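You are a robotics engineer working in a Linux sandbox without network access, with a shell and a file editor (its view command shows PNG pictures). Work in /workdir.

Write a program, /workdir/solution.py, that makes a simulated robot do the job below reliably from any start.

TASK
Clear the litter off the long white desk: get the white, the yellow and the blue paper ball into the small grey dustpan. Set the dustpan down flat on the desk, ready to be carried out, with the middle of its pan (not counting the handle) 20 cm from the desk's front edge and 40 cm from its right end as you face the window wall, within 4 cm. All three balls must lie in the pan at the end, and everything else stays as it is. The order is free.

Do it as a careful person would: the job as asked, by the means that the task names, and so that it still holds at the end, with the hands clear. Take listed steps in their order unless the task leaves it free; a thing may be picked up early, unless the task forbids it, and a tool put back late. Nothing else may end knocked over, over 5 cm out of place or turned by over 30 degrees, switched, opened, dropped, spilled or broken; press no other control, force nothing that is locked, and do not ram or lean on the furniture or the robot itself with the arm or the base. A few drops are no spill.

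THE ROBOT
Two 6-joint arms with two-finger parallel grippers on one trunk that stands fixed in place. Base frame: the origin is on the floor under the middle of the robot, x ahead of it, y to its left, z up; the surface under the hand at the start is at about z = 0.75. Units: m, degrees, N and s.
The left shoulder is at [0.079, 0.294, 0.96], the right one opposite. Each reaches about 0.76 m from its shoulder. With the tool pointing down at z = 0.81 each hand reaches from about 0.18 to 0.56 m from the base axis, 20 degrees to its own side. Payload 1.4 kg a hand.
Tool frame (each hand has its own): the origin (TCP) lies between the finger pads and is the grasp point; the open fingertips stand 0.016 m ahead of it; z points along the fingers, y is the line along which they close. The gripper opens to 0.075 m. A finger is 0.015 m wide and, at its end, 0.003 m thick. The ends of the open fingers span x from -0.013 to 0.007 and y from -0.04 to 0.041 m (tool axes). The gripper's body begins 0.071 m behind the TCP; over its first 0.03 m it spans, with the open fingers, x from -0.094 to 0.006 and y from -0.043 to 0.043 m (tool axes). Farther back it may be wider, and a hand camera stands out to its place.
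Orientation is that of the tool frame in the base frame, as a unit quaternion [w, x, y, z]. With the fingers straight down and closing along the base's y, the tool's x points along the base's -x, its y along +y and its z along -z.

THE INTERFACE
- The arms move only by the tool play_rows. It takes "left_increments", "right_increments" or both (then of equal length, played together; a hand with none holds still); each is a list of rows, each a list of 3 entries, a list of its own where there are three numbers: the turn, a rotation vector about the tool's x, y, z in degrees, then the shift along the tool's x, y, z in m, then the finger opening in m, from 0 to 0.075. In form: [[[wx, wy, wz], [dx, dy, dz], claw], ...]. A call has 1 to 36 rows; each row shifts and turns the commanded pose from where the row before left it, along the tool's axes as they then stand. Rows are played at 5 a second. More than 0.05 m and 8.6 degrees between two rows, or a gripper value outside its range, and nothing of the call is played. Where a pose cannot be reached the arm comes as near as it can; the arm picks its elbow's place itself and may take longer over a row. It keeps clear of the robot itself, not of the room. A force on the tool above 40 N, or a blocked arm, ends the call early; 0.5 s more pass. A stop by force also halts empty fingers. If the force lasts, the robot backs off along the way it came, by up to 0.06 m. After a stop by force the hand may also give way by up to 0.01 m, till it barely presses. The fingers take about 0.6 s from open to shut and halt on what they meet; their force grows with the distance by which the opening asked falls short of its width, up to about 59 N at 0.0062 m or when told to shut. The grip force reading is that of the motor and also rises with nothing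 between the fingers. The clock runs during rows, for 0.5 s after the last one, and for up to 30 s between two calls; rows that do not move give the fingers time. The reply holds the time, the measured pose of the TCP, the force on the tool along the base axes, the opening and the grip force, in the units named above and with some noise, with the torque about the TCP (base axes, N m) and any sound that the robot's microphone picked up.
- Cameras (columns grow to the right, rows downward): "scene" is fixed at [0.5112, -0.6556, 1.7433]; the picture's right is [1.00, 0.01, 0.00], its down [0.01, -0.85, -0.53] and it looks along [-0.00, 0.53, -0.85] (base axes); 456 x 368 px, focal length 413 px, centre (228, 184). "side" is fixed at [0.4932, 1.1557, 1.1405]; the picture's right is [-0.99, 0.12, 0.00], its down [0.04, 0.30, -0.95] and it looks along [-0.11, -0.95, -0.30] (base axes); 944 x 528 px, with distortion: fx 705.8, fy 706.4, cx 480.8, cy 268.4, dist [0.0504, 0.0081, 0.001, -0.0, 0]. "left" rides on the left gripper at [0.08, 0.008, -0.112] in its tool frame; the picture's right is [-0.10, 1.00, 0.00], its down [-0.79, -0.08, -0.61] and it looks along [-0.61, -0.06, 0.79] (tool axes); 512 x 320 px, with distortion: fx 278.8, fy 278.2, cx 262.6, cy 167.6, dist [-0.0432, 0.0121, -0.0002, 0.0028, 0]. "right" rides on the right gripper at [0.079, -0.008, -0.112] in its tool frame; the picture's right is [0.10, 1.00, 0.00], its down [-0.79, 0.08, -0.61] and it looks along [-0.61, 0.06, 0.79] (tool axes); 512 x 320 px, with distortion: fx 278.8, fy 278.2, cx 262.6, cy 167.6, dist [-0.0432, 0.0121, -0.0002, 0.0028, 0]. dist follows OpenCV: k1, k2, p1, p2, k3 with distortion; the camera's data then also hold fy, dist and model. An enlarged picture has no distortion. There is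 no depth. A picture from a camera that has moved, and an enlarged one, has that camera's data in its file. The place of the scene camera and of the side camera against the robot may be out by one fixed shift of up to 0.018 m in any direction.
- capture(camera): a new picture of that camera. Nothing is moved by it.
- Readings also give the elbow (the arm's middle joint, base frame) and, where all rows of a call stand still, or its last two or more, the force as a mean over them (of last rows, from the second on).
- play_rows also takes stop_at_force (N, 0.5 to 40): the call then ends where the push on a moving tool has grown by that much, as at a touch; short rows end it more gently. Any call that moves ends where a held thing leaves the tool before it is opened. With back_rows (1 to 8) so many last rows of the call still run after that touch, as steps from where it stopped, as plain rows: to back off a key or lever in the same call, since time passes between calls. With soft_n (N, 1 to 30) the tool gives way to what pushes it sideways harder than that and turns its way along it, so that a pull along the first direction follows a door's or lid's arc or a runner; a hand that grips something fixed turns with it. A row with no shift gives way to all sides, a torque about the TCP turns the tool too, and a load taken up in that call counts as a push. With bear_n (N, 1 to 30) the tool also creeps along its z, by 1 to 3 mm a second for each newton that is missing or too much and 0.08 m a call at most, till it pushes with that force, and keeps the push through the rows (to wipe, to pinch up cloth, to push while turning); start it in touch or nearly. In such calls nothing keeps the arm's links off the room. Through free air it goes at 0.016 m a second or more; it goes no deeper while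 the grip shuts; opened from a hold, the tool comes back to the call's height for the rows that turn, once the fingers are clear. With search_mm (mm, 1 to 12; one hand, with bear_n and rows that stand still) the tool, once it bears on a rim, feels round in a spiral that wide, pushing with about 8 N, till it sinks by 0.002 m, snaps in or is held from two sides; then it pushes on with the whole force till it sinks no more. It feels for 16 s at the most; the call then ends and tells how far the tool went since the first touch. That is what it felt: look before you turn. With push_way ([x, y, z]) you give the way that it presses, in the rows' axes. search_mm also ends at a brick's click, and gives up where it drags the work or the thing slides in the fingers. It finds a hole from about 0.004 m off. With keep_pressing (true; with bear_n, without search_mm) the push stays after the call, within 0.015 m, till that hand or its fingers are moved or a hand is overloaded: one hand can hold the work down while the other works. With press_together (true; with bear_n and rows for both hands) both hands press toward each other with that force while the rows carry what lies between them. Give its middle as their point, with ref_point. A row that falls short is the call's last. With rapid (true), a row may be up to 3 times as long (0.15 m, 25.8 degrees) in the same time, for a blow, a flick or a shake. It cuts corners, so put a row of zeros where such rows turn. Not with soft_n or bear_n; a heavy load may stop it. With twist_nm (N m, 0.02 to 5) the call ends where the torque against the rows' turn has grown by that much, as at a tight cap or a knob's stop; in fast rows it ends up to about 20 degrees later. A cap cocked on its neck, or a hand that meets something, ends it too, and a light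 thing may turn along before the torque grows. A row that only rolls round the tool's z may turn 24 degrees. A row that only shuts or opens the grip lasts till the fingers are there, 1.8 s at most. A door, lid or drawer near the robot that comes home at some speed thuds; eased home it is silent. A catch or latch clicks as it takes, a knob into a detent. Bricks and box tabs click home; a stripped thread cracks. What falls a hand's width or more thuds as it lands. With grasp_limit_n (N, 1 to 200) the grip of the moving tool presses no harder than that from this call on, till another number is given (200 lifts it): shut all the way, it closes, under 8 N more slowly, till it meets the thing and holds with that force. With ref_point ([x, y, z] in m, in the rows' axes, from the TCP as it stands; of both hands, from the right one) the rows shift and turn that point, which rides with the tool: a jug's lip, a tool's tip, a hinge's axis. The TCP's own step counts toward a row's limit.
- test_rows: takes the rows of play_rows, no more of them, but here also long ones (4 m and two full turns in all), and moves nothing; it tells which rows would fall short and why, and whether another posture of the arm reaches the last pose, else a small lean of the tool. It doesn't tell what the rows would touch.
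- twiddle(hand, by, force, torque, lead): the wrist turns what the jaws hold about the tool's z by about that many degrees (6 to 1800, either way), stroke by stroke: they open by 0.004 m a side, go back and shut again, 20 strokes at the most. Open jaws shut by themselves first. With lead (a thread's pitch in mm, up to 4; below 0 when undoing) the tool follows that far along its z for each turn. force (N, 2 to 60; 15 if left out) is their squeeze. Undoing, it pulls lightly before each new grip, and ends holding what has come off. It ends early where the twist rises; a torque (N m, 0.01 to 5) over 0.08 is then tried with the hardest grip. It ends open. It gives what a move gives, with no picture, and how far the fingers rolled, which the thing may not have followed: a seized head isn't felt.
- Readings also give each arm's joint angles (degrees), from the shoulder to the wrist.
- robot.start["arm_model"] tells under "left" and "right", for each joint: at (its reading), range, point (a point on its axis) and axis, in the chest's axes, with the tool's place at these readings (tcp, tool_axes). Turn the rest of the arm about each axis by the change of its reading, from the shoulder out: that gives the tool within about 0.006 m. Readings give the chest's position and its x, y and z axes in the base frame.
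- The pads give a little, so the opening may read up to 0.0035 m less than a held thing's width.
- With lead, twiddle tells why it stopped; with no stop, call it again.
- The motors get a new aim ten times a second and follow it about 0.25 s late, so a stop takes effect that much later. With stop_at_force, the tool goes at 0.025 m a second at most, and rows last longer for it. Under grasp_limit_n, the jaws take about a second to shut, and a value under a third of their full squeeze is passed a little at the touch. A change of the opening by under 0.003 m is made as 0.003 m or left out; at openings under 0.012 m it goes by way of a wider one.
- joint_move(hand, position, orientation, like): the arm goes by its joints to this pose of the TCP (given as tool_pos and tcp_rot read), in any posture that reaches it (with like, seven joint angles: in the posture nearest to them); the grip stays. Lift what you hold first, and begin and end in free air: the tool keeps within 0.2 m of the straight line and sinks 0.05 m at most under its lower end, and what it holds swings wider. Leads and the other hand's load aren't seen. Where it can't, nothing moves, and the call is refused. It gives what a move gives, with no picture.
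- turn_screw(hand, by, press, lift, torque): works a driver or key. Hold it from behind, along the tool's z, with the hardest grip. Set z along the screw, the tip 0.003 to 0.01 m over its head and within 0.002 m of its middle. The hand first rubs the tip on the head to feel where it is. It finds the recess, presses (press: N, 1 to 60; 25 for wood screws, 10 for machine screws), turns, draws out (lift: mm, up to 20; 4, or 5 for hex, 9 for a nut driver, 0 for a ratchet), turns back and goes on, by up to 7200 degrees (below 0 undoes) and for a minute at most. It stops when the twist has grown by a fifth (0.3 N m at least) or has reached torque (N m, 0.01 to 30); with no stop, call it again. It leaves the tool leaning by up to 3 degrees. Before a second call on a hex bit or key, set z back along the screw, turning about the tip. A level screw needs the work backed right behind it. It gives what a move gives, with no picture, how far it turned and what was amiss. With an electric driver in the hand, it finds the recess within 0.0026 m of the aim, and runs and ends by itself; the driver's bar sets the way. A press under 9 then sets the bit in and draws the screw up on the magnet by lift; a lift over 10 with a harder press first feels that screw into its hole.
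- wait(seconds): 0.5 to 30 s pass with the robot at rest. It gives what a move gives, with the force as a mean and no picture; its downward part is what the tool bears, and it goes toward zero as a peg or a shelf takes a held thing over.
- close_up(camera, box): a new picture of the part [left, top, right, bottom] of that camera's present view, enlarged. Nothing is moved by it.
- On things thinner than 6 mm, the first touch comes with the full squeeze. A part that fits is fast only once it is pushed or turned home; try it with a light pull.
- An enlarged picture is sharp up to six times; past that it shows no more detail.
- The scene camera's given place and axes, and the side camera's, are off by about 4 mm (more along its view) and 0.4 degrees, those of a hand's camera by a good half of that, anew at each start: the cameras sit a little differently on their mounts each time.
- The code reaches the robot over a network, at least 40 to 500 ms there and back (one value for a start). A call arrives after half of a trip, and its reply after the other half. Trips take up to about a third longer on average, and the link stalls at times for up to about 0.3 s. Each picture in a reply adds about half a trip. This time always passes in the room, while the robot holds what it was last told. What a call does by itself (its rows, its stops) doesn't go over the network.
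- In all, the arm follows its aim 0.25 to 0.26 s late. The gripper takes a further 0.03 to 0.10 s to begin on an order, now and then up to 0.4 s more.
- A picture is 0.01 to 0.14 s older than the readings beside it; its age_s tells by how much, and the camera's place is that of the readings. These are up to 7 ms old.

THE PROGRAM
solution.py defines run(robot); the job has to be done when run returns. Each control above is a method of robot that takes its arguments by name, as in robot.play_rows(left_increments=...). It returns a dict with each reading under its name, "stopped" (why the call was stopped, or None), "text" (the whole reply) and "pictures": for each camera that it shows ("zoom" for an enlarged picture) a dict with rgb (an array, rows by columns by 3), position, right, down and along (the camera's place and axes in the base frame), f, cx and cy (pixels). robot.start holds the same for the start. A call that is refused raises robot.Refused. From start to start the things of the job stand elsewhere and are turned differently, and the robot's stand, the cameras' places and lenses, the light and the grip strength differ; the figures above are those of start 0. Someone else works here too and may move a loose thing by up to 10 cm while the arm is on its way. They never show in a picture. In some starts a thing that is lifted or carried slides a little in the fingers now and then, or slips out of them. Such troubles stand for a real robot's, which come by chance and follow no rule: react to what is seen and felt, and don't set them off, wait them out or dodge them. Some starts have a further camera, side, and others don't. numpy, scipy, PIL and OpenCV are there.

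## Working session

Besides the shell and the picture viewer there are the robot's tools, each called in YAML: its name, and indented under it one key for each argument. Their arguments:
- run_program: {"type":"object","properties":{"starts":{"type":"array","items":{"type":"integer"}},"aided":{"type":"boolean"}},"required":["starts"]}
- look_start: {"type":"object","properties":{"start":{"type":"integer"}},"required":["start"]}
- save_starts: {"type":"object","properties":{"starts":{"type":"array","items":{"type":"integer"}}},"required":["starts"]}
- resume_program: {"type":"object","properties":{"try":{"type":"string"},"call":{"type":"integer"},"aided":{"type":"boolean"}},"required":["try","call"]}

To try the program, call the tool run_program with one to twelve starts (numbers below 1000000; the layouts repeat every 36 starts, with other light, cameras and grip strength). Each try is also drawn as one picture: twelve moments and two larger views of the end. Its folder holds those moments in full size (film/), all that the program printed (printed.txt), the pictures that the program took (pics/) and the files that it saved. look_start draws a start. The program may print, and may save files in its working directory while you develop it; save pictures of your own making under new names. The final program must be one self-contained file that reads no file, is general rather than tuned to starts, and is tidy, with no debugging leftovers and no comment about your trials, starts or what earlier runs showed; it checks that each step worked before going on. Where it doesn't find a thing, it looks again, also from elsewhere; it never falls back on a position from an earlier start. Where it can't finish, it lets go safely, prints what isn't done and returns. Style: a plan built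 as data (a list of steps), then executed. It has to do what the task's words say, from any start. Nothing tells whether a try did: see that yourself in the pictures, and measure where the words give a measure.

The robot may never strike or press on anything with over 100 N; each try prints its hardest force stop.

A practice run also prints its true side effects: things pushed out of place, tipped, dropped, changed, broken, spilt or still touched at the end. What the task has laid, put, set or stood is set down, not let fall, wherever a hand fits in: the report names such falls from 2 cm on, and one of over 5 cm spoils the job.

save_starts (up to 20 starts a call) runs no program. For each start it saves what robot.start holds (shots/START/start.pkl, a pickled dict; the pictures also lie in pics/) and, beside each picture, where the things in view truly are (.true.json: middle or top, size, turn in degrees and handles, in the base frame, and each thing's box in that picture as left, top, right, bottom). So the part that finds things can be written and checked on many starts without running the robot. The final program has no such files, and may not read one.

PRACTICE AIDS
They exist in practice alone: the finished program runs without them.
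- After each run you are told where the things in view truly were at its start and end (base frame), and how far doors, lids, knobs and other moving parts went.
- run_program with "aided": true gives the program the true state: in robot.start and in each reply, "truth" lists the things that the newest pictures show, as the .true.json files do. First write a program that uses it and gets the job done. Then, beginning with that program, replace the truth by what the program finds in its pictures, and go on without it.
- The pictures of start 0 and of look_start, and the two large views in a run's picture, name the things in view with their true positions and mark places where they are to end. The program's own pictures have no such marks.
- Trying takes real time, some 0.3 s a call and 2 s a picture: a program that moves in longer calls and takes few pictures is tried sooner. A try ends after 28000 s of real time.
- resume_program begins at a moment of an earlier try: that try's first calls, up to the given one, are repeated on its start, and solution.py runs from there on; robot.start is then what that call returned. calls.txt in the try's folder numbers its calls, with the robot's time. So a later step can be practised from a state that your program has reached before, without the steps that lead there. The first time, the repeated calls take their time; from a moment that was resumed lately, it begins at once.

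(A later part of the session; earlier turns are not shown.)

```bash
cd /workdir && wc -l src.py && sed -n 1,420p src.py
```

```text
766 src.py
"""Sets a dustpan at its place on the desk and puts three paper balls into it.

The right hand carries the pan by its handle and leaves it with its mouth toward the litter. Each ball is then
picked up by the nearer hand and set down inside. The scene camera finds things and checks the results; the hand
cameras guide the last centimetres and stand in where the scene camera sees nothing.
"""
from collections import Counter, namedtuple
from functools import partial

import cv2
import numpy as np
from scipy.optimize import least_squares
from scipy.spatial.transform import Rotation as Rot

UP = np.array([0.0, 0.0, 1.0])
DESK_Z = 0.75
FROM_FRONT, FROM_END = 0.20, 0.40
COLOURS = ("white", "yellow", "blue")
BALL_R = 0.018
BALL_Z = DESK_Z + 0.016
BALL_IN_HAND = np.array([0.0, 0.0, 0.0065])
SKEW_LEVER = 0.3
OPEN = 0.075

# The pan's frame: origin on the desk under its floor, x toward the lip. Wire models hold the left half.
PAN_WIRES = [((-0.083, 0.000, 0.047), (-0.083, 0.119, 0.047)), ((-0.083, 0.119, 0.047), (-0.032, 0.120, 0.047)),
             ((-0.032, 0.120, 0.047), (0.122, 0.122, 0.008)), ((0.134, 0.000, 0.000), (0.134, 0.119, 0.000)),
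             ((0.092, 0.000, 0.008), (0.092, 0.115, 0.008)), ((-0.090, 0.010, 0.047), (-0.200, 0.011, 0.047))]
PAN_MIDDLE = np.array([0.010, 0.0, 0.0])
PAN_GRIP = np.array([-0.130, 0.0, 0.0])
PAN_GATE = np.array([0.190, 0.0, 0.0])
PAN_SPOTS = np.array([[0.014, -0.046, 0.0], [-0.004, 0.012, 0.0], [0.020, 0.062, 0.0]])
PAN_YAW = 90.0
GRIP_HEIGHT = 0.041
# The handle and the back wall beside it, about PAN_GRIP.
HANDLE_WIRES = [((0.047, 0.012, 0.047), (0.047, 0.050, 0.047)), ((0.049, 0.012, 0.000), (0.049, 0.050, 0.000)),
                ((0.040, 0.010, 0.047), (-0.065, 0.011, 0.047))]

Fit = namedtuple("Fit", "score place yaw")
Corner = namedtuple("Corner", "place slopes lengths")
Sighting = namedtuple("Sighting", "score place ray contrast")
View = namedtuple("View", "pos rot eye ray spread")
Step = namedtuple("Step", "aim done act tries")


class Setback(Exception):
    """An action did not go as meant; the hand is to let go and the desk to be surveyed anew."""


def ramp(x, lo, hi):
    """0 at lo, 1 at hi, linear in between."""
    return np.clip((x - lo) / (hi - lo), 0.0, 1.0)


def turn(degrees):
    return Rot.from_euler("z", degrees, degrees=True).as_matrix()


def wrap(degrees):
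    return (degrees + 180) % 360 - 180


def apart(a, b):
    """The level distance between two points."""
    return float(np.hypot(a[0] - b[0], a[1] - b[1]))


def at_height(point, z):
    return np.array([point[0], point[1], z])


# ---------------------------------------------------------------------------------------------------- seeing

def blur(image, sigma):
    return cv2.GaussianBlur(image, (0, 0), sigma)


class Picture:
    """A picture with its camera's geometry. Colours are kept as ratios to the desk's own."""

    def __init__(self, data, shift=0.0, hidden=()):
        self.position = np.array(data["position"], float) + shift
        self.axes = np.array([data["right"], data["down"], data["along"]], float)
        self.focal = np.array([data["f"], data.get("fy", data["f"])], float)
        self.centre = np.array([data["cx"], data["cy"]], float) - 0.5
        self.dist = np.array(data.get("dist", np.zeros(5)), float)
        rgb = np.asarray(data["rgb"], np.float32) + 4
        self.size = np.array(rgb.shape[1::-1])
        self.clear = np.ones(rgb.shape[:2], np.float32)
        for hull in hidden:
            cv2.fillConvexPoly(self.clear, cv2.convexHull(self.pixels(hull).astype(np.int32)), 0.0)
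        pale = rgb[(rgb.min(2) > 0.65 * rgb.max(2)) & (self.clear > 0)][::7]
        desk = np.median(pale[pale[:, 1] >= np.median(pale[:, 1])], axis=0) if len(pale) else np.float32(255)
        self.ratio = rgb / desk

    def pixels(self, points):
        c = (np.asarray(points, float) - self.position) @ self.axes.T
        x, y = np.moveaxis(c[..., :2] / np.maximum(c[..., 2:], 1e-3), -1, 0)
        k1, k2, p1, p2, k3 = self.dist
        r2 = np.minimum(x * x + y * y, 2.0)
        gain = 1 + r2 * (k1 + r2 * (k2 + r2 * k3))
        bent = np.stack([x * gain + 2 * p1 * x * y + p2 * (r2 + 2 * x * x),
                         y * gain + 2 * p2 * x * y + p1 * (r2 + 2 * y * y)], -1)
        return bent * self.focal + self.centre

    def ray(self, pixel):
        flat = cv2.undistortPoints(((pixel - self.centre) / self.focal).reshape(1, 1, 2), np.eye(3), self.dist)
        ray = np.append(flat, 1.0) @ self.axes
        return ray / np.linalg.norm(ray)

    def on_plane(self, ray, z):
        return self.position + ray * (z - self.position[2]) / min(ray[2], -0.02)

    def box(self, point, reach):
        """The part (left, top, right, bottom) that shows a point's surroundings, or None."""
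        middle = self.pixels(point)
        half = reach * self.focal[0] / max((point - self.position) @ self.axes[2], 0.05)
        low, high = np.maximum(middle - half, 0).astype(int), np.minimum(middle + half, self.size).astype(int)
        return low.tolist() + high.tolist() if (high - low).min() > 24 else None

    def top_view(self, xs, ys, z):
        """The picture laid onto a level plane (rows: x, columns: y), as log colours and edges.

        An edge is a complex number x + iy of size 0 to 1 that points to the lighter side.
        """
        where = self.pixels(np.stack(np.broadcast_arrays(xs[:, None], ys[None, :], z), -1)).astype(np.float32)
        colour = np.log(blur(self.ratio, 0.9))
        light = np.ascontiguousarray(colour[..., 1])
        steep = np.hypot(cv2.Sobel(light, -1, 1, 0), cv2.Sobel(light, -1, 0, 1)) / 8
        grain = np.median(steep[self.clear > 0])
        strength = (ramp(steep, grain, 2 * grain + 0.035) * self.clear).astype(np.float32)
        strength[[0, 1, -2, -1]] = strength[:, [0, 1, -2, -1]] = 0
        colour = cv2.remap(colour, where, None, cv2.INTER_LINEAR, borderMode=cv2.BORDER_REPLICATE)
        rise_x, rise_y = np.gradient(colour[..., 1])
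        rise = rise_x + 1j * rise_y
        return colour, cv2.remap(strength, where, None, cv2.INTER_LINEAR) * rise / (np.abs(rise) + 1e-6)


def match_wires(picture, wires, near, reach, yaws, cell):
    """Slides and turns a wire model over the desk and gives its best fit to the picture's edges."""
    points, headings = [], []
    for a, b in np.concatenate([np.array(wires) * [1, mirror, 1] for mirror in (1, -1)]):
        count = max(2, round(np.linalg.norm(b - a) / (4.5 * cell)))
        points += [a + (b - a) * (i + 0.5) / count for i in range(count)]
        headings += [np.arctan2(b[1] - a[1], b[0] - a[0])] * count
    points, headings, storey = np.array(points), np.array(headings), 0.0078
    levels = np.round(points[:, 2] / storey).astype(int)
    n, rim = int(reach / cell), int(np.linalg.norm(points, axis=1).max() / cell) + 2
    steps = np.arange(-n - rim, n + rim + 1) * cell
    fields = {}
    for level in set(levels):
        edges = picture.top_view(near[0] + steps, near[1] + steps, DESK_Z + level * storey)[1]
        lines = -edges ** 2 / (np.abs(edges) + 1e-6)
        fields[level] = [blur(part.astype(np.float32), 0.8) for part in (lines.real, lines.imag)]
    fits = []
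    for yaw in yaws:
        score = np.zeros((2 * n + 1, 2 * n + 1), np.float32)
        cells = np.round(points @ turn(yaw).T / cell).astype(int) + rim
        for (i, j, _), level, angle in zip(cells, levels, 2 * (headings + np.radians(yaw))):
            for field, weight in zip(fields[level], (np.cos(angle), np.sin(angle))):
                score += np.float32(weight) * field[i:i + 2 * n + 1, j:j + 2 * n + 1]
        i, j = np.unravel_index(score.argmax(), score.shape)
        place = at_height(near, DESK_Z) + cell * np.array([i - n, j - n, 0])
        fits.append(Fit(float(score[i, j]) / len(points), place, yaw))
    return max(fits, key=lambda fit: fit.score)


def find_pan(picture, near, reach):
    rough = match_wires(picture, PAN_WIRES, near, reach, range(-180, 180, 4), 0.0035)
    return match_wires(picture, PAN_WIRES, rough.place, 0.015, rough.yaw + np.arange(-4, 4.1, 0.5), 0.0015)


def edge_runs(votes):
    """For each cell, the best sum of votes along a nearly level line from there to the right, and its slope."""
    best, slopes = np.full(votes.shape, -np.inf, np.float32), np.zeros(votes.shape)
    for slope in np.linspace(-0.16, 0.16, 64):
        shear = np.array([[1, 0, 0], [slope, 1, -slope * votes.shape[1] / 2]])
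        level = cv2.warpAffine(votes, shear, votes.shape[::-1], flags=cv2.INTER_LINEAR | cv2.WARP_INVERSE_MAP)
        runs = cv2.warpAffine(np.cumsum(level[:, ::-1], 1)[:, ::-1].copy(), shear, votes.shape[::-1])
        slopes[runs > best] = slope
        best = np.maximum(best, runs)
    return best, slopes


def find_corner(picture, x_range, y_range, cell):
    """The desk's front right corner, with the slopes and the seen lengths of its front edge and its end."""
    xs, ys = np.arange(*x_range, cell), np.arange(*y_range, cell)
    colour, edges = picture.top_view(xs, ys, DESK_Z)
    white = ramp(colour[..., 1], -1.1, -0.6) * ramp(np.abs(colour[..., 0] - colour[..., 2]), 0.3, 0.2)
    bare = blur((white * (1 - np.abs(edges))).astype(np.float32), 1.5)
    inset = round(0.018 / cell)
    runs = []
    for rise, desk in ((edges.real, bare), (edges.imag.T, bare.T)):
        votes = blur((np.maximum(rise, 0) ** 2 * np.roll(desk, -inset, 0)).astype(np.float32), 0.8)
        runs.append(edge_runs(cell * (votes - 0.12 * np.roll(desk, inset, 0) - 0.03)))
    (front, front_slopes), (end, end_slopes) = runs
    i, j = np.unravel_index((front + end.T).argmax(), front.shape)
    return Corner(np.array([xs[i], ys[j], DESK_Z]), (front_slopes[i, j], end_slopes[j, i]), (front[i, j], end[j, i]))


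def disc(radius, inner=-1.0):
    """A filter that takes the mean over a disc or ring."""
    n = int(np.ceil(radius)) + 1
    r = np.hypot(*np.mgrid[-n:n + 1, -n:n + 1])
    kernel = (ramp(r, radius + 0.5, radius - 0.5) * ramp(r, inner - 0.5, inner + 0.5)).astype(np.float32)
    return lambda image: cv2.filter2D(image.astype(np.float32), -1, kernel / kernel.sum(),
                                      borderType=cv2.BORDER_CONSTANT)


def paper_map(ratio, colour):
    """How much each pixel looks like crumpled paper of a colour (0 to 1), its creases' run and its lightness."""
    log = np.log(blur(np.maximum(ratio, 0.01), 0.7))
    light, red, blue = log[..., 1], blur(log[..., 0] - log[..., 1], 0.8), blur(log[..., 2] - log[..., 1], 0.8)
    fine = light - blur(light, 2.5)
    slope = (cv2.Sobel(fine, -1, 1, 0) + 1j * cv2.Sobel(fine, -1, 0, 1)) / 8
    floor = np.clip(2 * np.percentile(np.abs(slope), 25), 0.014, 0.022)
    creases = ramp(np.abs(slope), floor, floor + 0.012).astype(np.float32)
    run = creases * np.exp(2j * np.angle(slope))
    creases = cv2.morphologyEx(creases, cv2.MORPH_CLOSE, cv2.getStructuringElement(cv2.MORPH_ELLIPSE, (5, 5)))
    if colour == "yellow":
        hue = ramp(blue, -0.28, -0.45) * ramp(red, -0.04, 0.04) * ramp(red, 0.32, 0.22)
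    elif colour == "blue":
        hue = ramp(blue - red, 0.07, 0.16) * ramp(blue - red, 0.62, 0.45) * ramp(blue, -0.02, 0.03)
    else:
        hue = ramp(blue - red, 0.13, 0.06) * ramp(blue - red, -0.24, -0.14) * ramp(np.abs(red + blue), 0.2, 0.1)
        hue = cv2.erode((hue * ramp(light, -1.25, -0.85)).astype(np.float32), np.ones((3, 3)))
    return hue * ramp(light, -1.7, -1.3) * creases, run, light


def find_balls(picture, colour, near, reach):
    """Ball-sized round patches of crumpled paper within reach of a point, the best first."""
    box = picture.box(near, reach + 4 * BALL_R)
    if box is None:
        return []
    radius = BALL_R * picture.focal[0] / np.linalg.norm(near - picture.position)
    scale = min(14.0 / radius, 1.8)
    ratio, clear = (cv2.resize(image[box[1]:box[3], box[0]:box[2]], None, fx=scale, fy=scale,
                               interpolation=cv2.INTER_AREA if scale < 1 else cv2.INTER_CUBIC)
                    for image in (picture.ratio, picture.clear))
    paper, run, light = paper_map(ratio, colour)
    paper = paper * np.clip(clear, 0, 1)
    rows, cols = np.mgrid[:paper.shape[0], :paper.shape[1]]
    found = []
    for size in radius * scale * 1.17 ** np.arange(-2, 4):
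        core, whole, ring = disc(0.9 * size), disc(1.15 * size), disc(1.7 * size, 1.2 * size)
        one_way = np.hypot(core(run.real), core(run.imag)) / (core(np.abs(run)) + 1e-3)
        score = (core(paper) - ring(paper)) * ramp(one_way, 0.6, 0.3)
        contrast, moments = core(light) - ring(light), np.dstack([whole(paper * k) for k in (cols, rows, 1)])
        for v, u in zip(*np.nonzero((score > 0.3) & (score == cv2.dilate(score, np.ones((9, 9)))))):
            ray = picture.ray((moments[v, u, :2] / moments[v, u, 2] + 0.5) / scale - 0.5 + box[:2])
            if np.linalg.norm(np.cross(near - picture.position, ray)) < reach:
                place = picture.on_plane(ray, near[2])
                distance = np.linalg.norm((near if reach < 0.1 else place) - picture.position)
                across = size / scale * distance / picture.focal[0] / BALL_R
                fitting = ramp(across, 0.65, 0.85) * ramp(across, 1.9, 1.5)
                found.append(Sighting(float(score[v, u] * fitting), place, ray, float(contrast[v, u])))
    return sorted(found, key=lambda sighting: -sighting.score)


def triangulate(views, guess):
    """Where a ball lies by the arm's readings, and how the hand is turned against them about a point in the forearm.

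    Each view holds the hand's position and axes as read, the camera's place and ray in those axes, and how far
    that ray may be off. Also gives how far the last ray passes from the ball.
    """
    def misses(ball, skew):
        back, bend = Rot.from_rotvec(-skew).as_matrix(), np.cross(skew, [0, 0, SKEW_LEVER])
        ball = ball + views[-1].rot @ bend
        return [np.cross(back @ (view.rot.T @ (ball - view.pos) - bend) - view.eye, view.ray) for view in views]

    def residuals(x):
        weighed = [miss / view.spread for miss, view in zip(misses(x[:3], x[3:]), views)]
        return np.concatenate(weighed + [(x[:3] - at_height(guess, BALL_Z)) / [0.03, 0.03, 0.011], x[3:] / 0.055])

    x = least_squares(residuals, np.append(guess, np.zeros(3)), x_scale=0.01).x
    return x[:3], Rot.from_rotvec(x[3:]).as_matrix(), np.linalg.norm(misses(x[:3], x[3:])[-1])


# ---------------------------------------------------------------------------------------------------- moving

def attitude(azimuth, tilt, yaw=None):
    """Tool axes with the fingers leaning outward along an azimuth, and rolled so that the hand faces a yaw."""
    roll = 0.0 if yaw is None else yaw - azimuth
    return Rot.from_euler("ZYZ", [azimuth, -tilt, roll], degrees=True).as_matrix() @ np.diag([-1.0, 1.0, -1.0])


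def tilt_of(rot):
    return np.degrees(np.arccos(np.clip(-rot[2, 2], -1, 1)))


class Arm:
    """One arm. Its rows are relative, so it keeps account of the commanded pose (aim, aim_rot).

    lean is by how many degrees the hand was last seen to be tilted farther than it reads.
    """

    def __init__(self, robot, side):
        self.robot, self.side, self.outward = robot, side, 1 if side == "left" else -1
        model, chest = robot.start["arm_model"][side], np.array(robot.start["chest position"])
        joints = [i for i, (low, high) in enumerate(model["range"]) if high > low]
        self.rest, self.limits = (np.radians(np.array(model[key])[joints]) for key in ("at", "range"))
        self.pivots, self.axes = np.array(model["point"])[joints] + chest, np.array(model["axis"])[joints]
        self.rest_pos = np.array(model["tcp"]) + chest
        self.rest_rot = Rot.from_matrix(np.array(model["tool_axes"]).T).as_matrix()
        self.base = self.pivots[0]
        self.read(robot.start)
        self.aim, self.aim_rot, self.opening, self.parked = self.pos, self.rot, OPEN, False
        self.lean = 0.0
        self.eye = self.rot.T @ (robot.start["pictures"][side]["position"] - self.pos)

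    def read(self, reply):
        self.pos = np.array(reply[f"{self.side}_tool_pos"])
        self.rot = Rot.from_quat(np.roll(reply[f"{self.side}_tcp_rot"], -1)).as_matrix()
        self.width, self.joints = reply[f"{self.side}_grip_width"], reply[f"{self.side}_joint angles"]

    def azimuth(self, point):
        return np.degrees(np.arctan2(point[1] - self.base[1], point[0] - self.base[0]))

    def swung(self, pos, rot, by):
        """A pose carried that far toward the other arm by the shoulder's swing alone."""
        swing = turn(-self.outward * np.degrees(by / apart(pos, self.base)))
        return self.base + swing @ (pos - self.base), swing @ rot

    def elbow_bend(self, pos, rot):
        """The elbow's angle in degrees at a pose, 0 where the pose is out of reach."""
        angles = self.rest.copy()
        for _ in range(60):
            spin, shift, pivots, axes = np.eye(3), np.zeros(3), [], []
            for axis, pivot, angle in zip(self.axes, self.pivots, angles - self.rest):
                pivots.append(spin @ pivot + shift)
                axes.append(spin @ axis)
                joint = Rot.from_rotvec(axis * angle).as_matrix()
                spin, shift = spin @ joint, shift + spin @ (pivot - joint @ pivot)
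            tool = spin @ self.rest_pos + shift
            error = np.append(pos - tool, 0.3 * Rot.from_matrix(rot @ (spin @ self.rest_rot).T).as_rotvec())
            if np.linalg.norm(error) < 5e-4:
                return np.degrees(angles[2])
            jacobian = np.vstack([np.cross(axes, tool - np.array(pivots)).T, 0.3 * np.array(axes).T])
            change = jacobian.T @ np.linalg.solve(jacobian @ jacobian.T + 1e-4 * np.eye(6), error)
            angles = np.clip(angles + change * min(1, 0.3 / np.abs(change).max()), *(self.limits + [0.03, -0.03]).T)
        return 0.0

    def least_tilt(self, points, bend, yaw=None):
        """The least tilt at which the hand gets to all the points with the elbow bent that far."""
        for tilt in range(0, 58, 2):
            if all(self.elbow_bend(p, attitude(self.azimuth(points[0]), tilt, yaw)) > bend for p in points):
                return tilt
        return 58

    def ball_attitude(self, point):
        """Tool axes for a ball: tilted till the elbow is well bent, but with the hand's camera clear of the desk."""
        wanted = max(self.least_tilt([point], 48) + 4 + max(-self.lean, 0), 14)
        return attitude(self.azimuth(point), max(min(wanted, 50 - self.lean), self.least_tilt([point], 30)))

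    def play(self, rows, **options):
        self.parked = False
        for first in range(0, len(rows), 36):
            reply = self.robot.play_rows(**{f"{self.side}_increments": rows[first:first + 36]}, **options)
            self.read(reply)
            if reply["stopped"]:
                self.aim, self.aim_rot = self.pos, self.rot
                raise Setback(reply["stopped"])
            if any("out of reach" in key for key in reply):
                note("   reach", [v for k, v in reply.items() if "out of reach" in k])  #DBG
                self.aim, self.aim_rot = self.pos, self.rot

    def still_rows(self, count):
        return [[[0, 0, 0], [0, 0, 0], self.opening]] * count

    def move(self, *poses, step=0.04):
        """Goes straight from pose to pose, by a step a row."""
        rows = []
        for pos, rot in poses:
            way, swing = pos - self.aim, Rot.from_matrix(self.aim_rot.T @ rot).as_rotvec(degrees=True)
            count = int(np.ceil(max(np.linalg.norm(way) / step, np.linalg.norm(swing) / min(8, 200 * step), 1)))
            for i in range(count):
                axes = self.aim_rot @ Rot.from_rotvec(swing * i / count, degrees=True).as_matrix()
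                rows.append([(swing / count).tolist(), (axes.T @ way / count).tolist(), self.opening])
            self.aim, self.aim_rot = pos, rot
        self.play(rows + self.still_rows(1))

    def settle(self, pos, rot, within, step=0.012, tries=4):
        """Brings the readings to a pose, making up for the joints' lag by a bounded lead."""
        for _ in range(tries):
            lead = self.aim - self.pos
            self.move((pos + lead * min(1, 0.03 / (np.linalg.norm(lead) + 1e-6)), rot), step=step)
            if np.linalg.norm(self.pos - pos) < within:
                break
        note("   settle", mm(self.pos - pos), mm(self.aim - pos), np.round(self.joints)[[1, 3, 4]])  #DBG

    def fingers(self, opening, **options):
        self.opening = min(opening, OPEN)
        self.play(self.still_rows(2), **options)

    def touch_down(self):
        """Lowers what the hand holds till the desk or the pan bears it."""
        for _ in range(3):
            before = self.pos
            self.play(self.still_rows(10), bear_n=2, push_way=(self.aim_rot.T @ -UP).tolist())
            self.aim = self.aim + self.pos - before
            note("   down", mm(self.pos - before), mm(self.pos[2] - DESK_Z))  #DBG
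            if before[2] - self.pos[2] < 0.012:
                break

    def let_go(self, by):
        """Opens the fingers and lifts them straight off."""
        self.fingers(self.width + by)
        self.move((at_height(self.aim, self.pos[2] + 0.06), self.aim_rot), step=0.015)

    def park(self):
        """Folds the arm to its side, out of the scene camera's way, and puts its account right."""
        if self.parked:
            return
        azimuth = 52 * self.outward
        pos, rot = at_height(self.base + turn(azimuth) @ [0.28, 0, 0], DESK_Z + 0.22), attitude(azimuth, 15)
        self.move((at_height(self.aim, max(self.aim[2], DESK_Z + 0.12)) - 0.03 * self.aim_rot[:, 2], self.aim_rot))
        self.opening = OPEN
        self.move((pos, rot), step=0.048)
        self.read(self.robot.joint_move(hand=self.side, position=pos.tolist(), like=list(self.joints),
                                        orientation=np.roll(Rot.from_matrix(rot).as_quat(), 1).tolist()))
```

```bash
cd /workdir && sed -n 420,900p src.py; cat build.py
```

```text
                                        orientation=np.roll(Rot.from_matrix(rot).as_quat(), 1).tolist()))
        self.aim, self.aim_rot, self.parked = pos, rot, True

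    def recover(self):
        """Sets down whatever the hand still holds and parks."""
        for _ in range(3):
            try:
                if self.opening == 0:
                    if self.width > 0.01:
                        self.touch_down()
                    self.let_go(0.025)
                return self.park()
            except (Setback, self.robot.Refused) as trouble:
                print(f"The {self.side} arm is held up: {trouble}")

    def look(self):
        """A picture of the hand's camera, taken at rest, with the gripper masked."""
        for _ in range(5):
            data = self.robot.capture(camera=self.side)["pictures"][self.side]
            if np.linalg.norm(self.pos + self.rot @ self.eye - data["position"]) < 0.0015:
                break
            note("   moving", mm(self.pos + self.rot @ self.eye - data["position"]))  #DBG
            self.read(self.robot.wait(seconds=0.5))
        finger = np.array([[0.010, -0.002, 0.020], [0.010, 0.008, 0.020], [-0.020, -0.003, 0.016],
                           [-0.050, -0.004, -0.070], [0.008, -0.004, -0.070], [0.011, 0.026, -0.065],
                           [-0.030, 0.026, -0.070]]) + [0, self.width / 2, 0]
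        body = np.array([[x, y, -0.07] for x in (-0.03, 0.015) for y in (-0.062, 0.0, 0.062)])
        return Picture(data, hidden=[self.pos + part @ self.rot.T for part in (finger, finger * [1, -1, 1], body)])

    def look_outs(self):
        """Pictures of the desk before this arm from above, each with a point in its middle."""
        for x, y, tilt in ((0.27, 0.13, 8), (0.31, 0.19, 28), (0.31, 0.05, 28)):
            pos = at_height(self.base + [x, -self.outward * y, 0], DESK_Z + 0.21)
            self.move((pos, attitude(0, tilt)), step=0.048)
            picture = self.look()
            yield picture, picture.on_plane(picture.ray(picture.size * [0.5, 0.33]), BALL_Z)


# ---------------------------------------------------------------------------------------------------- the job

class Job:
    """What is known of the desk, the checks on it and the actions. All places are as the arms read them."""

    def __init__(self, robot):
        self.robot = robot
        self.left, self.right = self.arms = Arm(robot, "left"), Arm(robot, "right")
        self.scene_shift = np.zeros(3)
        self.scene = self.pan = self.corner = self.corner_by_hand = None
        self.pan_in_scene = False
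        self.close_ups, self.inside = {}, {}
        self.misses = {colour: [] for colour in COLOURS}
        self.slack = 0.012

    def scene_picture(self):
        return Picture(self.robot.capture(camera="scene")["pictures"]["scene"], self.scene_shift)

    def close_up(self, point, reach):
        """The scene camera's enlarged picture of a place, taken once a survey; None if it is out of view."""
        box = self.scene.box(point, reach)
        if box is not None and tuple(box) not in self.close_ups:
            data = self.robot.close_up(camera="scene", box=box)["pictures"]["zoom"]
            self.close_ups[tuple(box)] = Picture(data, self.scene_shift)
        return box and self.close_ups[tuple(box)]

    def pan_point(self, local):
        return self.pan.place + turn(self.pan.yaw) @ local

    def in_pan_frame(self, point):
        return (point - self.pan.place) @ turn(self.pan.yaw)

    def on_pan_floor(self, point):
        x, y, _ = self.in_pan_frame(point)
        return -0.085 < x < 0.062 and abs(y) < 0.115

    def nearer_arm(self, point):
        return min(self.arms, key=lambda arm: apart(point, arm.base))

    def park(self):
        for arm in self.arms:
            arm.recover()

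    def survey(self):
        """With both arms out of the way: finds the desk's corner, the pan and the balls in it."""
        self.park()
        self.scene, self.close_ups, self.inside = self.scene_picture(), {}, {}
        if self.corner is None or not self.corner_in_scene():
            self.corner = find_corner(self.scene, (0.05, 0.85), (-0.9, 0.5), 0.003)
            note("corner", mm(self.corner.place), np.round(self.corner.slopes, 3), np.round(self.corner.lengths, 2))  #DBG
        if not self.corner_in_scene() and self.corner_by_hand is None:
            self.corner_by_hand = self.look_at_corner()
        middle = np.array([0.52, -0.1, DESK_Z])
        self.pan = find_pan(self.scene, middle, 0.35)
        self.pan_in_scene = self.pan.score > 0.5
        note("pan %.2f" % self.pan.score, mm(self.pan.place), self.pan.yaw)  #DBG
        if not self.pan_in_scene:
            fits = [find_pan(picture, middle, 0.35) for picture, _ in self.right.look_outs()]
            self.park()
            self.pan = max(fits + [self.pan], key=lambda fit: fit.score)
            if self.pan.score < 0.28:
                self.pan = None
                return
        self.inside = self.balls_in(self.close_up(self.pan.place, 0.22))

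    def corner_in_scene(self):
        return min(self.corner.lengths) > 0.22

    def look_at_corner(self):
        """The desk's corner as the right hand sees it, first from high up and then from close above; or None."""
        arm = self.right
        for start in ([0.17, -0.21, 0], [0.21, -0.28, 0], [0.15, -0.17, 0]):
            pos = at_height(arm.base + start, DESK_Z + 0.21)
            for _ in range(2):
                arm.move((pos, attitude(0, 0)))
                corner = find_corner(arm.look(), (0.05, 0.65), (-0.85, -0.25), 0.002)
                note("hand corner", mm(corner.place), np.round(corner.slopes, 3), np.round(corner.lengths, 2))  #DBG
                if corner.lengths[1] < 0.08 or not 0.18 < apart(corner.place, arm.base) < 0.48:
                    break
                if pos[2] < DESK_Z + 0.1 and apart(corner.place, pos) < 0.06:
                    self.park()
                    return corner
                pos = corner.place + [0.02, 0.0, 0.085]
        self.park()
        return None

    def goal(self):
        """Where the pan's middle is to be, or None if the desk's edges are not known."""
        (x, y, z), (front, end), lengths = self.corner
        if not self.corner_in_scene():
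            if self.corner_by_hand is None:
                return None
            by_hand = self.corner_by_hand
            if lengths[0] > 0.22:
                x, y, end = x + front * (by_hand.place[1] - y), by_hand.place[1], -front
            else:
                (x, y, z), (front, end), _ = by_hand
        dx, dy = np.linalg.solve([[1, -front], [-end, 1]], [FROM_FRONT, FROM_END])
        return np.array([x + dx, y + dy, z])

    def balls_in(self, picture):
        """The places of the balls that a picture shows on the pan's floor, by colour."""
        inside = {}
        for colour in COLOURS if picture else ():
            for seen in find_balls(picture, colour, at_height(self.pan.place, BALL_Z + 0.004), 0.15):
                stands_out = colour != "white" or seen.contrast > 0.15
                if seen.score > 0.45 and stands_out and self.on_pan_floor(seen.place):
                    note("  in pan", colour, "%.2f %.2f" % (seen.score, seen.contrast), mm(self.in_pan_frame(seen.place)))  #DBG
                    inside[colour] = seen.place
                    break
        return inside

    def desk_views(self, with_hands):
        """Pictures of the desk within reach, from ever other places, each with a point in its middle."""
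        for y in (0.16, -0.2):
            middle = np.array([0.53, y, BALL_Z])
            picture = self.close_up(middle, 0.3)
            if picture:
                yield picture, middle
        for arm in self.arms if with_hands else ():
            yield from arm.look_outs()
            arm.park()

    def locate_ball(self, colour, with_hands=True):
        """Where a ball lies outside the pan, or None."""
        best_score, best = 0.5, None
        for picture, middle in self.desk_views(with_hands):
            for seen in find_balls(picture, colour, middle, 0.45):
                x, y, _ = self.in_pan_frame(seen.place)
                if seen.place[0] < 0.2 or self.on_pan_floor(seen.place) or (-0.24 < x < 0 and abs(y) < 0.04):
                    continue
                score = seen.score * ramp(apart(seen.place, self.nearer_arm(seen.place).base), 0.82, 0.68)
                score *= 0.85 ** sum(apart(seen.place, miss) < 0.04 for miss in self.misses[colour])
                if score > best_score:
                    best_score, best = score, seen.place
            note(" seek", colour, "%.2f" % best_score, None if best is None else mm(best))  #DBG
            if best_score > 0.76:
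                break
        return best

    def nearest_first(self):
        """The colours in an order in which the hand need not reach over a ball."""
        def distance(colour):
            place = self.locate_ball(colour, with_hands=False) if self.pan else None
            return np.inf if place is None else apart(place, self.nearer_arm(place).base)

        return sorted(COLOURS, key=distance)

    def pan_in_place(self):
        goal = self.goal()
        if self.pan is None or goal is None:
            return False
        note("pan off", mm(self.pan_point(PAN_MIDDLE) - goal))  #DBG
        if apart(self.pan_point(PAN_MIDDLE), goal) > self.slack or abs(wrap(self.pan.yaw - PAN_YAW)) > 20:
            return False
        self.slack = max(self.slack, 0.018)
        return True

    def ball_in_pan(self, colour):
        return colour in self.inside

    def grip_handle(self):
        """Finds the handle with the right hand's camera and takes it; gives the yaw at which the hand sees it."""
        arm, expected = self.right, self.pan_point(PAN_GRIP)
        handle, lift = self.pan._replace(place=expected), GRIP_HEIGHT * UP
        tilt = arm.least_tilt([expected + lift, expected + lift + 0.1 * UP], 45, self.pan.yaw)
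        for height, reach in ((0.11, 0.11), (0.05, 0.035)):
            rot = attitude(arm.azimuth(expected), tilt, handle.yaw)
            arm.move((handle.place + lift + height * (0.6 * UP - 0.4 * rot[:, 2]) + 0.015 * rot[:, 0], rot))
            handle = match_wires(arm.look(), HANDLE_WIRES, handle.place, reach, handle.yaw + np.arange(-16, 17), 0.001)
            note(" handle %.2f" % handle.score, mm(handle.place - expected), handle.yaw - self.pan.yaw, "tilt", tilt)  #DBG
            if handle.score < 0.35 or apart(handle.place, expected) > (0.055 if self.pan_in_scene else 0.11):
                raise Setback("the dustpan's handle is not where it was")
        if self.pan_in_scene:
            self.scene_shift = self.scene_shift + handle.place - expected
            self.corner = self.corner._replace(place=self.corner.place + handle.place - expected)
        rot = attitude(arm.azimuth(expected), tilt, handle.yaw)
        arm.settle(handle.place + lift - 0.04 * rot[:, 2], rot, within=0.006)
        arm.settle(handle.place + lift, rot, within=0.004)
        arm.fingers(0, grasp_limit_n=200)
        note(" handle width", mm(arm.width), mm(arm.pos - handle.place))  #DBG
        if not 0.016 < arm.width < 0.036:
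            raise Setback("the fingers missed the dustpan's handle")
        return handle, tilt

    def move_pan(self):
        """Carries the pan just over the desk, turning it late on the way and bringing the hand upright."""
        if self.pan is None or self.goal() is None:
            raise Setback("the dustpan or the desk's corner is not in sight")
        arm, lever = self.right, PAN_GRIP - PAN_MIDDLE
        handle, tilt = self.grip_handle()
        middle = at_height(handle.place - turn(self.pan.yaw) @ lever, arm.pos[2])
        way, swing = at_height(self.goal() - middle, 0), wrap(PAN_YAW - self.pan.yaw)
        poses = []
        for part in np.linspace(0, 1, 9):
            pos = middle + part * way + turn(self.pan.yaw + swing * part ** 2) @ lever + 0.014 * UP
            poses.append((pos, attitude(arm.azimuth(pos), tilt * (1 - part), handle.yaw + swing * part ** 2)))
        arm.move(*poses, step=0.015)
        pos, rot = poses[-1]
        arm.settle(pos - 0.007 * UP, rot, within=0.004)
        arm.touch_down()
        arm.let_go(OPEN)
        self.slack = min(self.slack + 0.002, 0.022)

    def grip_ball(self, arm, colour, guess):
        """Closes in on a ball along the fingers and takes it; gives its place by that arm's readings.

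        The ball's distance comes from two views between which only the shoulder swings, and always the same way,
        so that the play in the joints drops out.
        """
        views = []

        def sight(expected, reach, spread):
            picture = arm.look()
            found = find_balls(picture, colour, expected, reach)
            if not found or found[0].score < 0.42:
                note("  lost", found and found[0].score)  #DBG
                self.misses[colour].append(guess)
                raise Setback(f"the {colour} ball is not where it was")
            eye = (picture.position - arm.pos) @ arm.rot
            views.append(View(arm.pos, arm.rot, eye, found[0].ray @ arm.rot, spread))
            ball, skew, miss = triangulate(views, guess)
            note("  view %.2f" % found[0].score, mm(ball), "lean %.1f miss %.1f tilt %.0f" % (tilt_of(arm.rot @ skew) - tilt_of(arm.rot), miss * 1000, tilt_of(arm.rot)), "lag", mm(arm.pos - arm.aim), "in hand", mm((ball - arm.pos) @ arm.rot @ skew))  #DBG
            keep("view", colour=colour, n=len(views), guess=guess, view=tuple(views[-1]), joints=arm.joints, ball=ball, skew=skew)  #DBG
            if miss > 0.008:
                raise Setback(f"the {colour} ball has moved")
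            if len(views) > 2:
                arm.lean = tilt_of(arm.rot @ skew) - tilt_of(arm.rot)
            return ball

        rot, arm.opening = arm.ball_attitude(guess), 0.061
        over = [(at_height(guess - 0.19 * rot[:, 2], DESK_Z + 0.19), rot)] if arm.parked else []
        arm.move(*over, (guess + rot @ [0.015, 0, -0.17], rot))
        ball = sight(guess, 0.065, 0.002)
        pos = ball + rot @ [-0.005, 0, -0.095]
        arm.move(arm.swung(pos, rot, 0.085), arm.swung(pos, rot, 0.07), step=0.025)
        sight(ball, 0.04, 0.0008)
        arm.move(arm.swung(pos, rot, 0.035), (pos, rot), step=0.025)
        ball = sight(ball, 0.03, 0.0008)
        rot = arm.ball_attitude(ball)
        arm.move((ball - 0.09 * rot[:, 2], rot), (ball - 0.048 * rot[:, 2] + 0.006 * UP, rot), step=0.012)
        ball = sight(ball, 0.02, 0.001)
        arm.settle(ball - rot @ BALL_IN_HAND, rot, within=0.003, tries=1)
        sight(ball, 0.02, 0.001)  #DBG
        keep("grasp", colour=colour, pos=arm.pos, rot=arm.rot, width=arm.width, zoom=self.robot.capture(camera=arm.side))  #DBG
        arm.fingers(0, grasp_limit_n=15)
        note(" ball width", mm(arm.width))  #DBG
        if not 0.014 < arm.width < 0.048:
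            raise Setback(f"the fingers missed the {colour} ball")
        return ball

    def free_spot(self):
        """The first spot on the pan's floor with no ball near it, else the freest."""
        def room(spot):
            return min([0.045] + [apart(self.pan_point(spot), ball) for ball in self.inside.values()])

        return max(PAN_SPOTS, key=room)

    def collect(self, colour):
        """Picks a ball up, carries it low through the pan's mouth and sets it down."""
        guess = self.locate_ball(colour) if self.pan else None
        if guess is None:
            raise Setback(f"the {colour} ball or the dustpan is not in sight")
        arm, spot = self.nearer_arm(guess), self.free_spot()
        (self.right if arm is self.left else self.left).park()
        offset = self.grip_ball(arm, colour, guess) - guess
        height = 0.045 if self.in_pan_frame(guess)[0] > 0.05 else 0.08
        lifted = arm.pos + height * UP - 0.03 * at_height(arm.rot[:, 2], 0)
        gate = at_height(self.pan_point(PAN_GATE + [0, spot[1] / 2, 0]) + offset, lifted[2])
        arm.move((lifted, arm.aim_rot), step=0.015)
        arm.move((gate, arm.ball_attitude(gate)), step=0.025)
        pan = find_pan(self.scene_picture(), self.pan.place, 0.14)
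        note(" pan at gate %.2f" % pan.score, mm(pan.place - self.pan.place), mm(arm.pos - gate), "offset", mm(offset))  #DBG
        if pan.score > 0.55:
            self.pan = pan
        above = at_height(self.pan_point(spot), BALL_Z + 0.034) + offset
        arm.settle(above, arm.ball_attitude(above), within=0.007, step=0.025)
        if arm.width < 0.01:
            raise Setback(f"the {colour} ball has slipped out")
        arm.touch_down()
        keep("release", colour=colour, pos=arm.pos, rot=arm.rot, joints=arm.joints, spot=self.pan_point(spot), zoom=self.robot.capture(camera=arm.side))  #DBG
        arm.let_go(0.016)


def execute(job, plan):
    """Takes up the first step that is not done, and surveys the desk after each action, till none is left."""
    tried = Counter()
    while True:
        step = next((step for step in plan if tried[step.aim] < step.tries and not step.done()), None)
        if step is None:
            return
        tried[step.aim] += 1
        note("==", step.aim)  #DBG
        try:
            step.act()
        except (Setback, job.robot.Refused) as trouble:
            print(f"Setback: {trouble}")
        job.survey()


def run(robot):
    job = Job(robot)
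    job.survey()
    plan = [Step("set the dustpan at its place", job.pan_in_place, job.move_pan, 8)]
    plan += [Step(f"put the {colour} ball into the dustpan", partial(job.ball_in_pan, colour),
                  partial(job.collect, colour), 6) for colour in job.nearest_first()]
    execute(job, plan)
    undone = [step.aim for step in plan if not step.done()]
    print("Not done: " + "; ".join(undone) if undone else "Done.")
import sys
s=open('src.py').read()
if len(sys.argv)>1 and sys.argv[1]=='final':
    s=''.join(l for l in s.splitlines(True) if '#DBG' not in l)
else:
    s+='''

def mm(v):
    return np.round(np.asarray(v) * 1000).astype(int)


def note(*a):
    with open("notes.txt", "a") as f:
        print(*a, file=f)


def keep(tag, **k):
    import pickle
    if "zoom" in k:
        r = k.pop("zoom")
        k["pic"] = list(r["pictures"].values())[0]
        k["truth"] = {t["name"]: t for t in r.get("truth", [])}
        t = k["truth"].get(k.get("colour", "") + " paper ball")
        if t:
            note("   TRUE", tag, mm(t["centre"]), "read", mm(k["pos"]))
    with open("keep.pkl", "ab") as f:
        pickle.dump(dict(k, tag=tag), f)


_print = print


def print(*a, **k):
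    _print(*a, **k)
    if "file" not in k:
        note("PRINT", *a)
'''
open('solution.py','w').write(s)
```

```bash
cd /workdir && ls runs | tail -15 && grep -h "down" runs/017_*/notes.txt | head -90
```

```text
015_start28
015_start32
015_start6
016_start28
016_start29
016_start32
016_start6
017_start1
017_start10
017_start15
017_start19
017_start28
017_start30
017_start32
017_start34
   down [ 7  0 -5] 41
   down [ 4 -7 -5] 45
   down [  3  -6 -12] 43
   down [  2  -5 -23] 42
   down [ 3 -5 -1] 41
   down [ 3  1 -8] 37
   down [ -1   0 -33] 19
   down [ 5 -6 -3] 16
   down [  2  -6 -23] 24
   down [ 3 -4 -1] 23
   down [  0  -1 -16] 33
   down [ 0 -1 -1] 33
   down [ 3  0 -8] 35
   down [  3  -4 -17] 30
   down [ 4 -4 -5] 25
   down [  5   1 -14] 25
   down [0 0 0] 25
   down [  0  -1 -23] 29
   down [ 1 -2 -1] 28
   down [ 2  0 -8] 40
   down [  3  -5 -18] 34
   down [ 3 -4  0] 34
   down [  3  -6 -17] 36
   down [ 2 -4  0] 36
   down [  2  -5 -24] 33
   down [ 0 -2 -1] 32
   down [ 7  2 -7] 44
   down [ 4 -6 -6] 39
   down [  2  -4 -11] 46
   down [  2  -4 -20] 40
   down [ 1 -2 -3] 37
   down [ 2  0 -6] 44
   down [  2  -2 -22] 34
   down [ 2 -2 -1] 33
   down [  1  -2 -25] 33
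   down [ 2 -2  0] 33
   down [  3  -3 -12] 36
   down [ 0 -1  0] 36
   down [  4   3 -10] 34
   down [  3  -3 -24] 29
   down [  8 -10  -6] 7
   down [  4  -5 -20] 15
   down [ 5 -5 -1] 13
   down [  2  -3 -24] 17
   down [ 4 -4 -7] 10
   down [ 1  2 -7] 45
   down [  1  -3 -22] 24
   down [ 2 -3 -3] 21
   down [  0  -3 -22] 24
   down [ 2 -2 -1] 23
   down [ 1 -3 -1] 23
```

```bash
cd /workdir && cat runs/017_start34/notes.txt | cut -c1-170; cat t30.py
```

```text
corner [ 197 -537  750] [-0.003 -0.023] [0.58 0.04]
hand corner [ 190 -552  750] [-0.043  0.053] [0.2  0.35]
hand corner [ 192 -550  750] [-0.038  0.038] [0.07 0.17]
pan 0.83 [559 -87 750] 1.5
 seek white 0.92 [525 152 766]
 seek yellow 0.98 [660  90 766]
 seek blue 0.98 [654 167 766]
pan off [173  63   0]
== set the dustpan at its place
 handle 0.70 [ 2 -1  0] 4.0 tilt 0
 handle 0.66 [3 0 0] 3.0 tilt 0
   settle [-5  0 -3] [-2 -1 -6] [49. 69. 62.]
   settle [3 1 3] [3 2 4] [53. 70. 57.]
 handle width 22 [ 3  1 45]
   settle [ 0 -1  0] [7 2 3] [ 28. 112.  41.]
   down [ 1  2 -7] 45
corner [ 200 -537  750] [-0.003 -0.023] [0.6  0.04]
pan 0.81 [ 396 -156  750] 91.0
pan off [-4  3  0]
== put the white ball into the dustpan
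 seek white 0.92 [528 151 766]
  view 0.94 [524 158 766] lean 0.2 miss 0.0 tilt 14 lag [0 2 0] in hand [-10   4 169]
  view 0.85 [525 157 766] lean 0.4 miss 0.0 tilt 14 lag [-4  0  3] in hand [ 7 74 97]
  view 0.98 [532 158 759] lean 0.8 miss 0.2 tilt 14 lag [0 1 4] in hand [  3   0 106]
  view 0.96 [533 160 759] lean 1.0 miss 0.5 tilt 14 lag [-2 -1  4] in hand [ 1  1 59]
   settle [ 0 -1  2] [ 2  1 -4] [57. 68. 41.]
  view 0.85 [533 160 760] lean 1.1 miss 0.4 tilt 14 lag [-2 -1  6] in hand [1 1 8]
   TRUE grasp [529 158 766] read [531 160 767]
 ball width 31
 pan at gate 0.79 [ 0 -1  0] [-3  0 -6] offset [ 5  9 -7]
   settle [ 3 -1  3] [ 1  0 -4] [60. 60. 28.]
   down [  1  -3 -22] 24
   down [ 2 -3 -3] 21
   TRUE release [ 445 -131  777] read [ 452 -140  771]
corner [ 200 -537  750] [-0.003 -0.023] [0.59 0.04]
pan 0.83 [ 394 -156  750] 91.0
  in pan white 0.78 0.31 [ 44 -26  20]
pan off [-5  3  0]
== put the blue ball into the dustpan
 seek blue 0.98 [657 167 766]
  view 0.99 [652 168 765] lean 0.3 miss 0.0 tilt 40 lag [2 2 6] in hand [ -3  -4 171]
  view 0.97 [652 167 763] lean -0.1 miss 0.0 tilt 40 lag [-1  0  4] in hand [12 77 97]
  view 0.99 [665 169 759] lean 1.0 miss 0.2 tilt 40 lag [-1 -2  4] in hand [  3   3 111]
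  view 0.99 [667 168 760] lean 1.5 miss 0.5 tilt 42 lag [-2 -1  5] in hand [ 6 -1 57]
   settle [ 4 -2  6] [ 2  1 -5] [64. 63. 10.]
  view 0.96 [666 167 760] lean 1.6 miss 0.5 tilt 43 lag [ 3 -3 10] in hand [7 0 7]
   TRUE grasp [659 167 766] read [667 167 770]
 ball width 0
PRINT Setback: the fingers missed the blue ball
corner [ 200 -537  750] [-0.003 -0.023] [0.59 0.04]
pan 0.83 [ 394 -156  750] 91.0
  in pan white 0.76 0.27 [ 42 -27  20]
pan off [-5  3  0]
== put the blue ball into the dustpan
 seek blue 1.00 [641 174 766]
  view 0.98 [634 178 765] lean 0.4 miss 0.1 tilt 37 lag [2 2 6] in hand [  1   0 171]
  view 0.95 [635 178 764] lean 0.3 miss 0.0 tilt 36 lag [-2 -2  3] in hand [10 80 96]
  view 0.96 [648 179 760] lean 1.6 miss 0.2 tilt 37 lag [1 0 3] in hand [  4   2 109]
  view 0.98 [649 179 760] lean 1.7 miss 0.1 tilt 36 lag [-2 -1  4] in hand [ 7  0 57]
   settle [ 2 -1  2] [ 2  1 -4] [64. 61. 19.]
  view 0.97 [649 179 759] lean 1.6 miss 0.3 tilt 36 lag [ 0 -2  6] in hand [3 0 7]
   TRUE grasp [642 178 765] read [647 179 767]
 ball width 28
 pan at gate 0.81 [ 0 -1  0] [ 1  0 -3] offset [ 7  5 -6]
   settle [ 2 -1  2] [-1 -1 -5] [59. 61. 32.]
   down [  0  -3 -22] 24
   down [ 2 -2 -1] 23
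   TRUE release [ 390 -156  769] read [ 393 -161  774]
corner [ 200 -537  750] [-0.003 -0.023] [0.6  0.04]
pan 0.81 [ 396 -156  750] 90.5
  in pan white 0.78 0.37 [ 49 -22  20]
  in pan blue 0.95 0.30 [ 0  8 20]
pan off [-4  3  0]
== put the yellow ball into the dustpan
 seek yellow 0.98 [663  89 766]
  view 0.98 [658  92 764] lean 0.4 miss 0.1 tilt 46 lag [2 1 7] in hand [ -1  -2 171]
  view 0.94 [657  94 764] lean 0.0 miss 0.0 tilt 46 lag [ 0 -1  5] in hand [16 79 95]
  view 0.99 [671  94 761] lean 1.3 miss 0.2 tilt 46 lag [ 1 -1  5] in hand [  6   3 109]
  view 0.99 [672  93 762] lean 1.9 miss 0.4 tilt 49 lag [-1  0  5] in hand [ 9 -2 56]
   settle [1 0 1] [ 1  0 -5] [67. 62.  3.]
  view 0.95 [671  93 763] lean 1.9 miss 0.4 tilt 49 lag [ 1 -1  6] in hand [ 2 -1  5]
   TRUE grasp [664  90 766] read [669  94 767]
 ball width 32
 pan at gate 0.80 [ 0 -1  0] [ 1  2 -5] offset [ 9  4 -4]
   settle [ 1 -1  2] [-2  1 -4] [56. 62. 43.]
PRINT Setback: stopped in row 10 (left hand): the held thing left the tool; the commanded pose is now the measured one
   down [ 1 -3 -1] 23
corner [ 200 -537  750] [-0.003 -0.023] [0.59 0.04]
pan 0.80 [ 394 -160  750] 91.0
  in pan white 0.79 0.37 [ 50 -20  20]
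  in pan yellow 0.97 0.27 [39 79 20]
  in pan blue 0.96 0.33 [ 2  8 20]
pan off [-6 -1  0]
pan off [-6 -1  0]
PRINT Done.
import sys,numpy as np
from t27 import *
for run in sys.argv[1:]:
    G,x,rms=prepare(run)
    print(run,'rms %.2f'%rms,'dq',np.degrees(x[:6]))
    W=[l.split()[-1] for l in open(run+'/notes.txt') if 'ball width' in l]
    S=[l.strip() for a,l in zip(open(run+'/notes.txt').readlines(),open(run+'/notes.txt').readlines()[1:]) if 'settle' in l and ' view' in a]
    for k,(g,t) in enumerate(G):
        e=g[4]; est=(g[3]['ball']-e['view'][0])@e['view'][1]@g[3]['skew']
        pos,rot=pose(x,e)
        print('  ',e['colour'][:3],'tilt %.0f'%tilt_of(rot),'true ih',e['true_ih']*1000,'est',est*1000,'above %.1f'%((pos-t)[2]*1000),'lean %.1f est %.1f'%(e['true_lean'],tilt_of(e['view'][1]@g[3]['skew'])-tilt_of(e['view'][1])),S[k] if len(S)==len(G) else '',W[k] if len(W)==len(G) else '')
```

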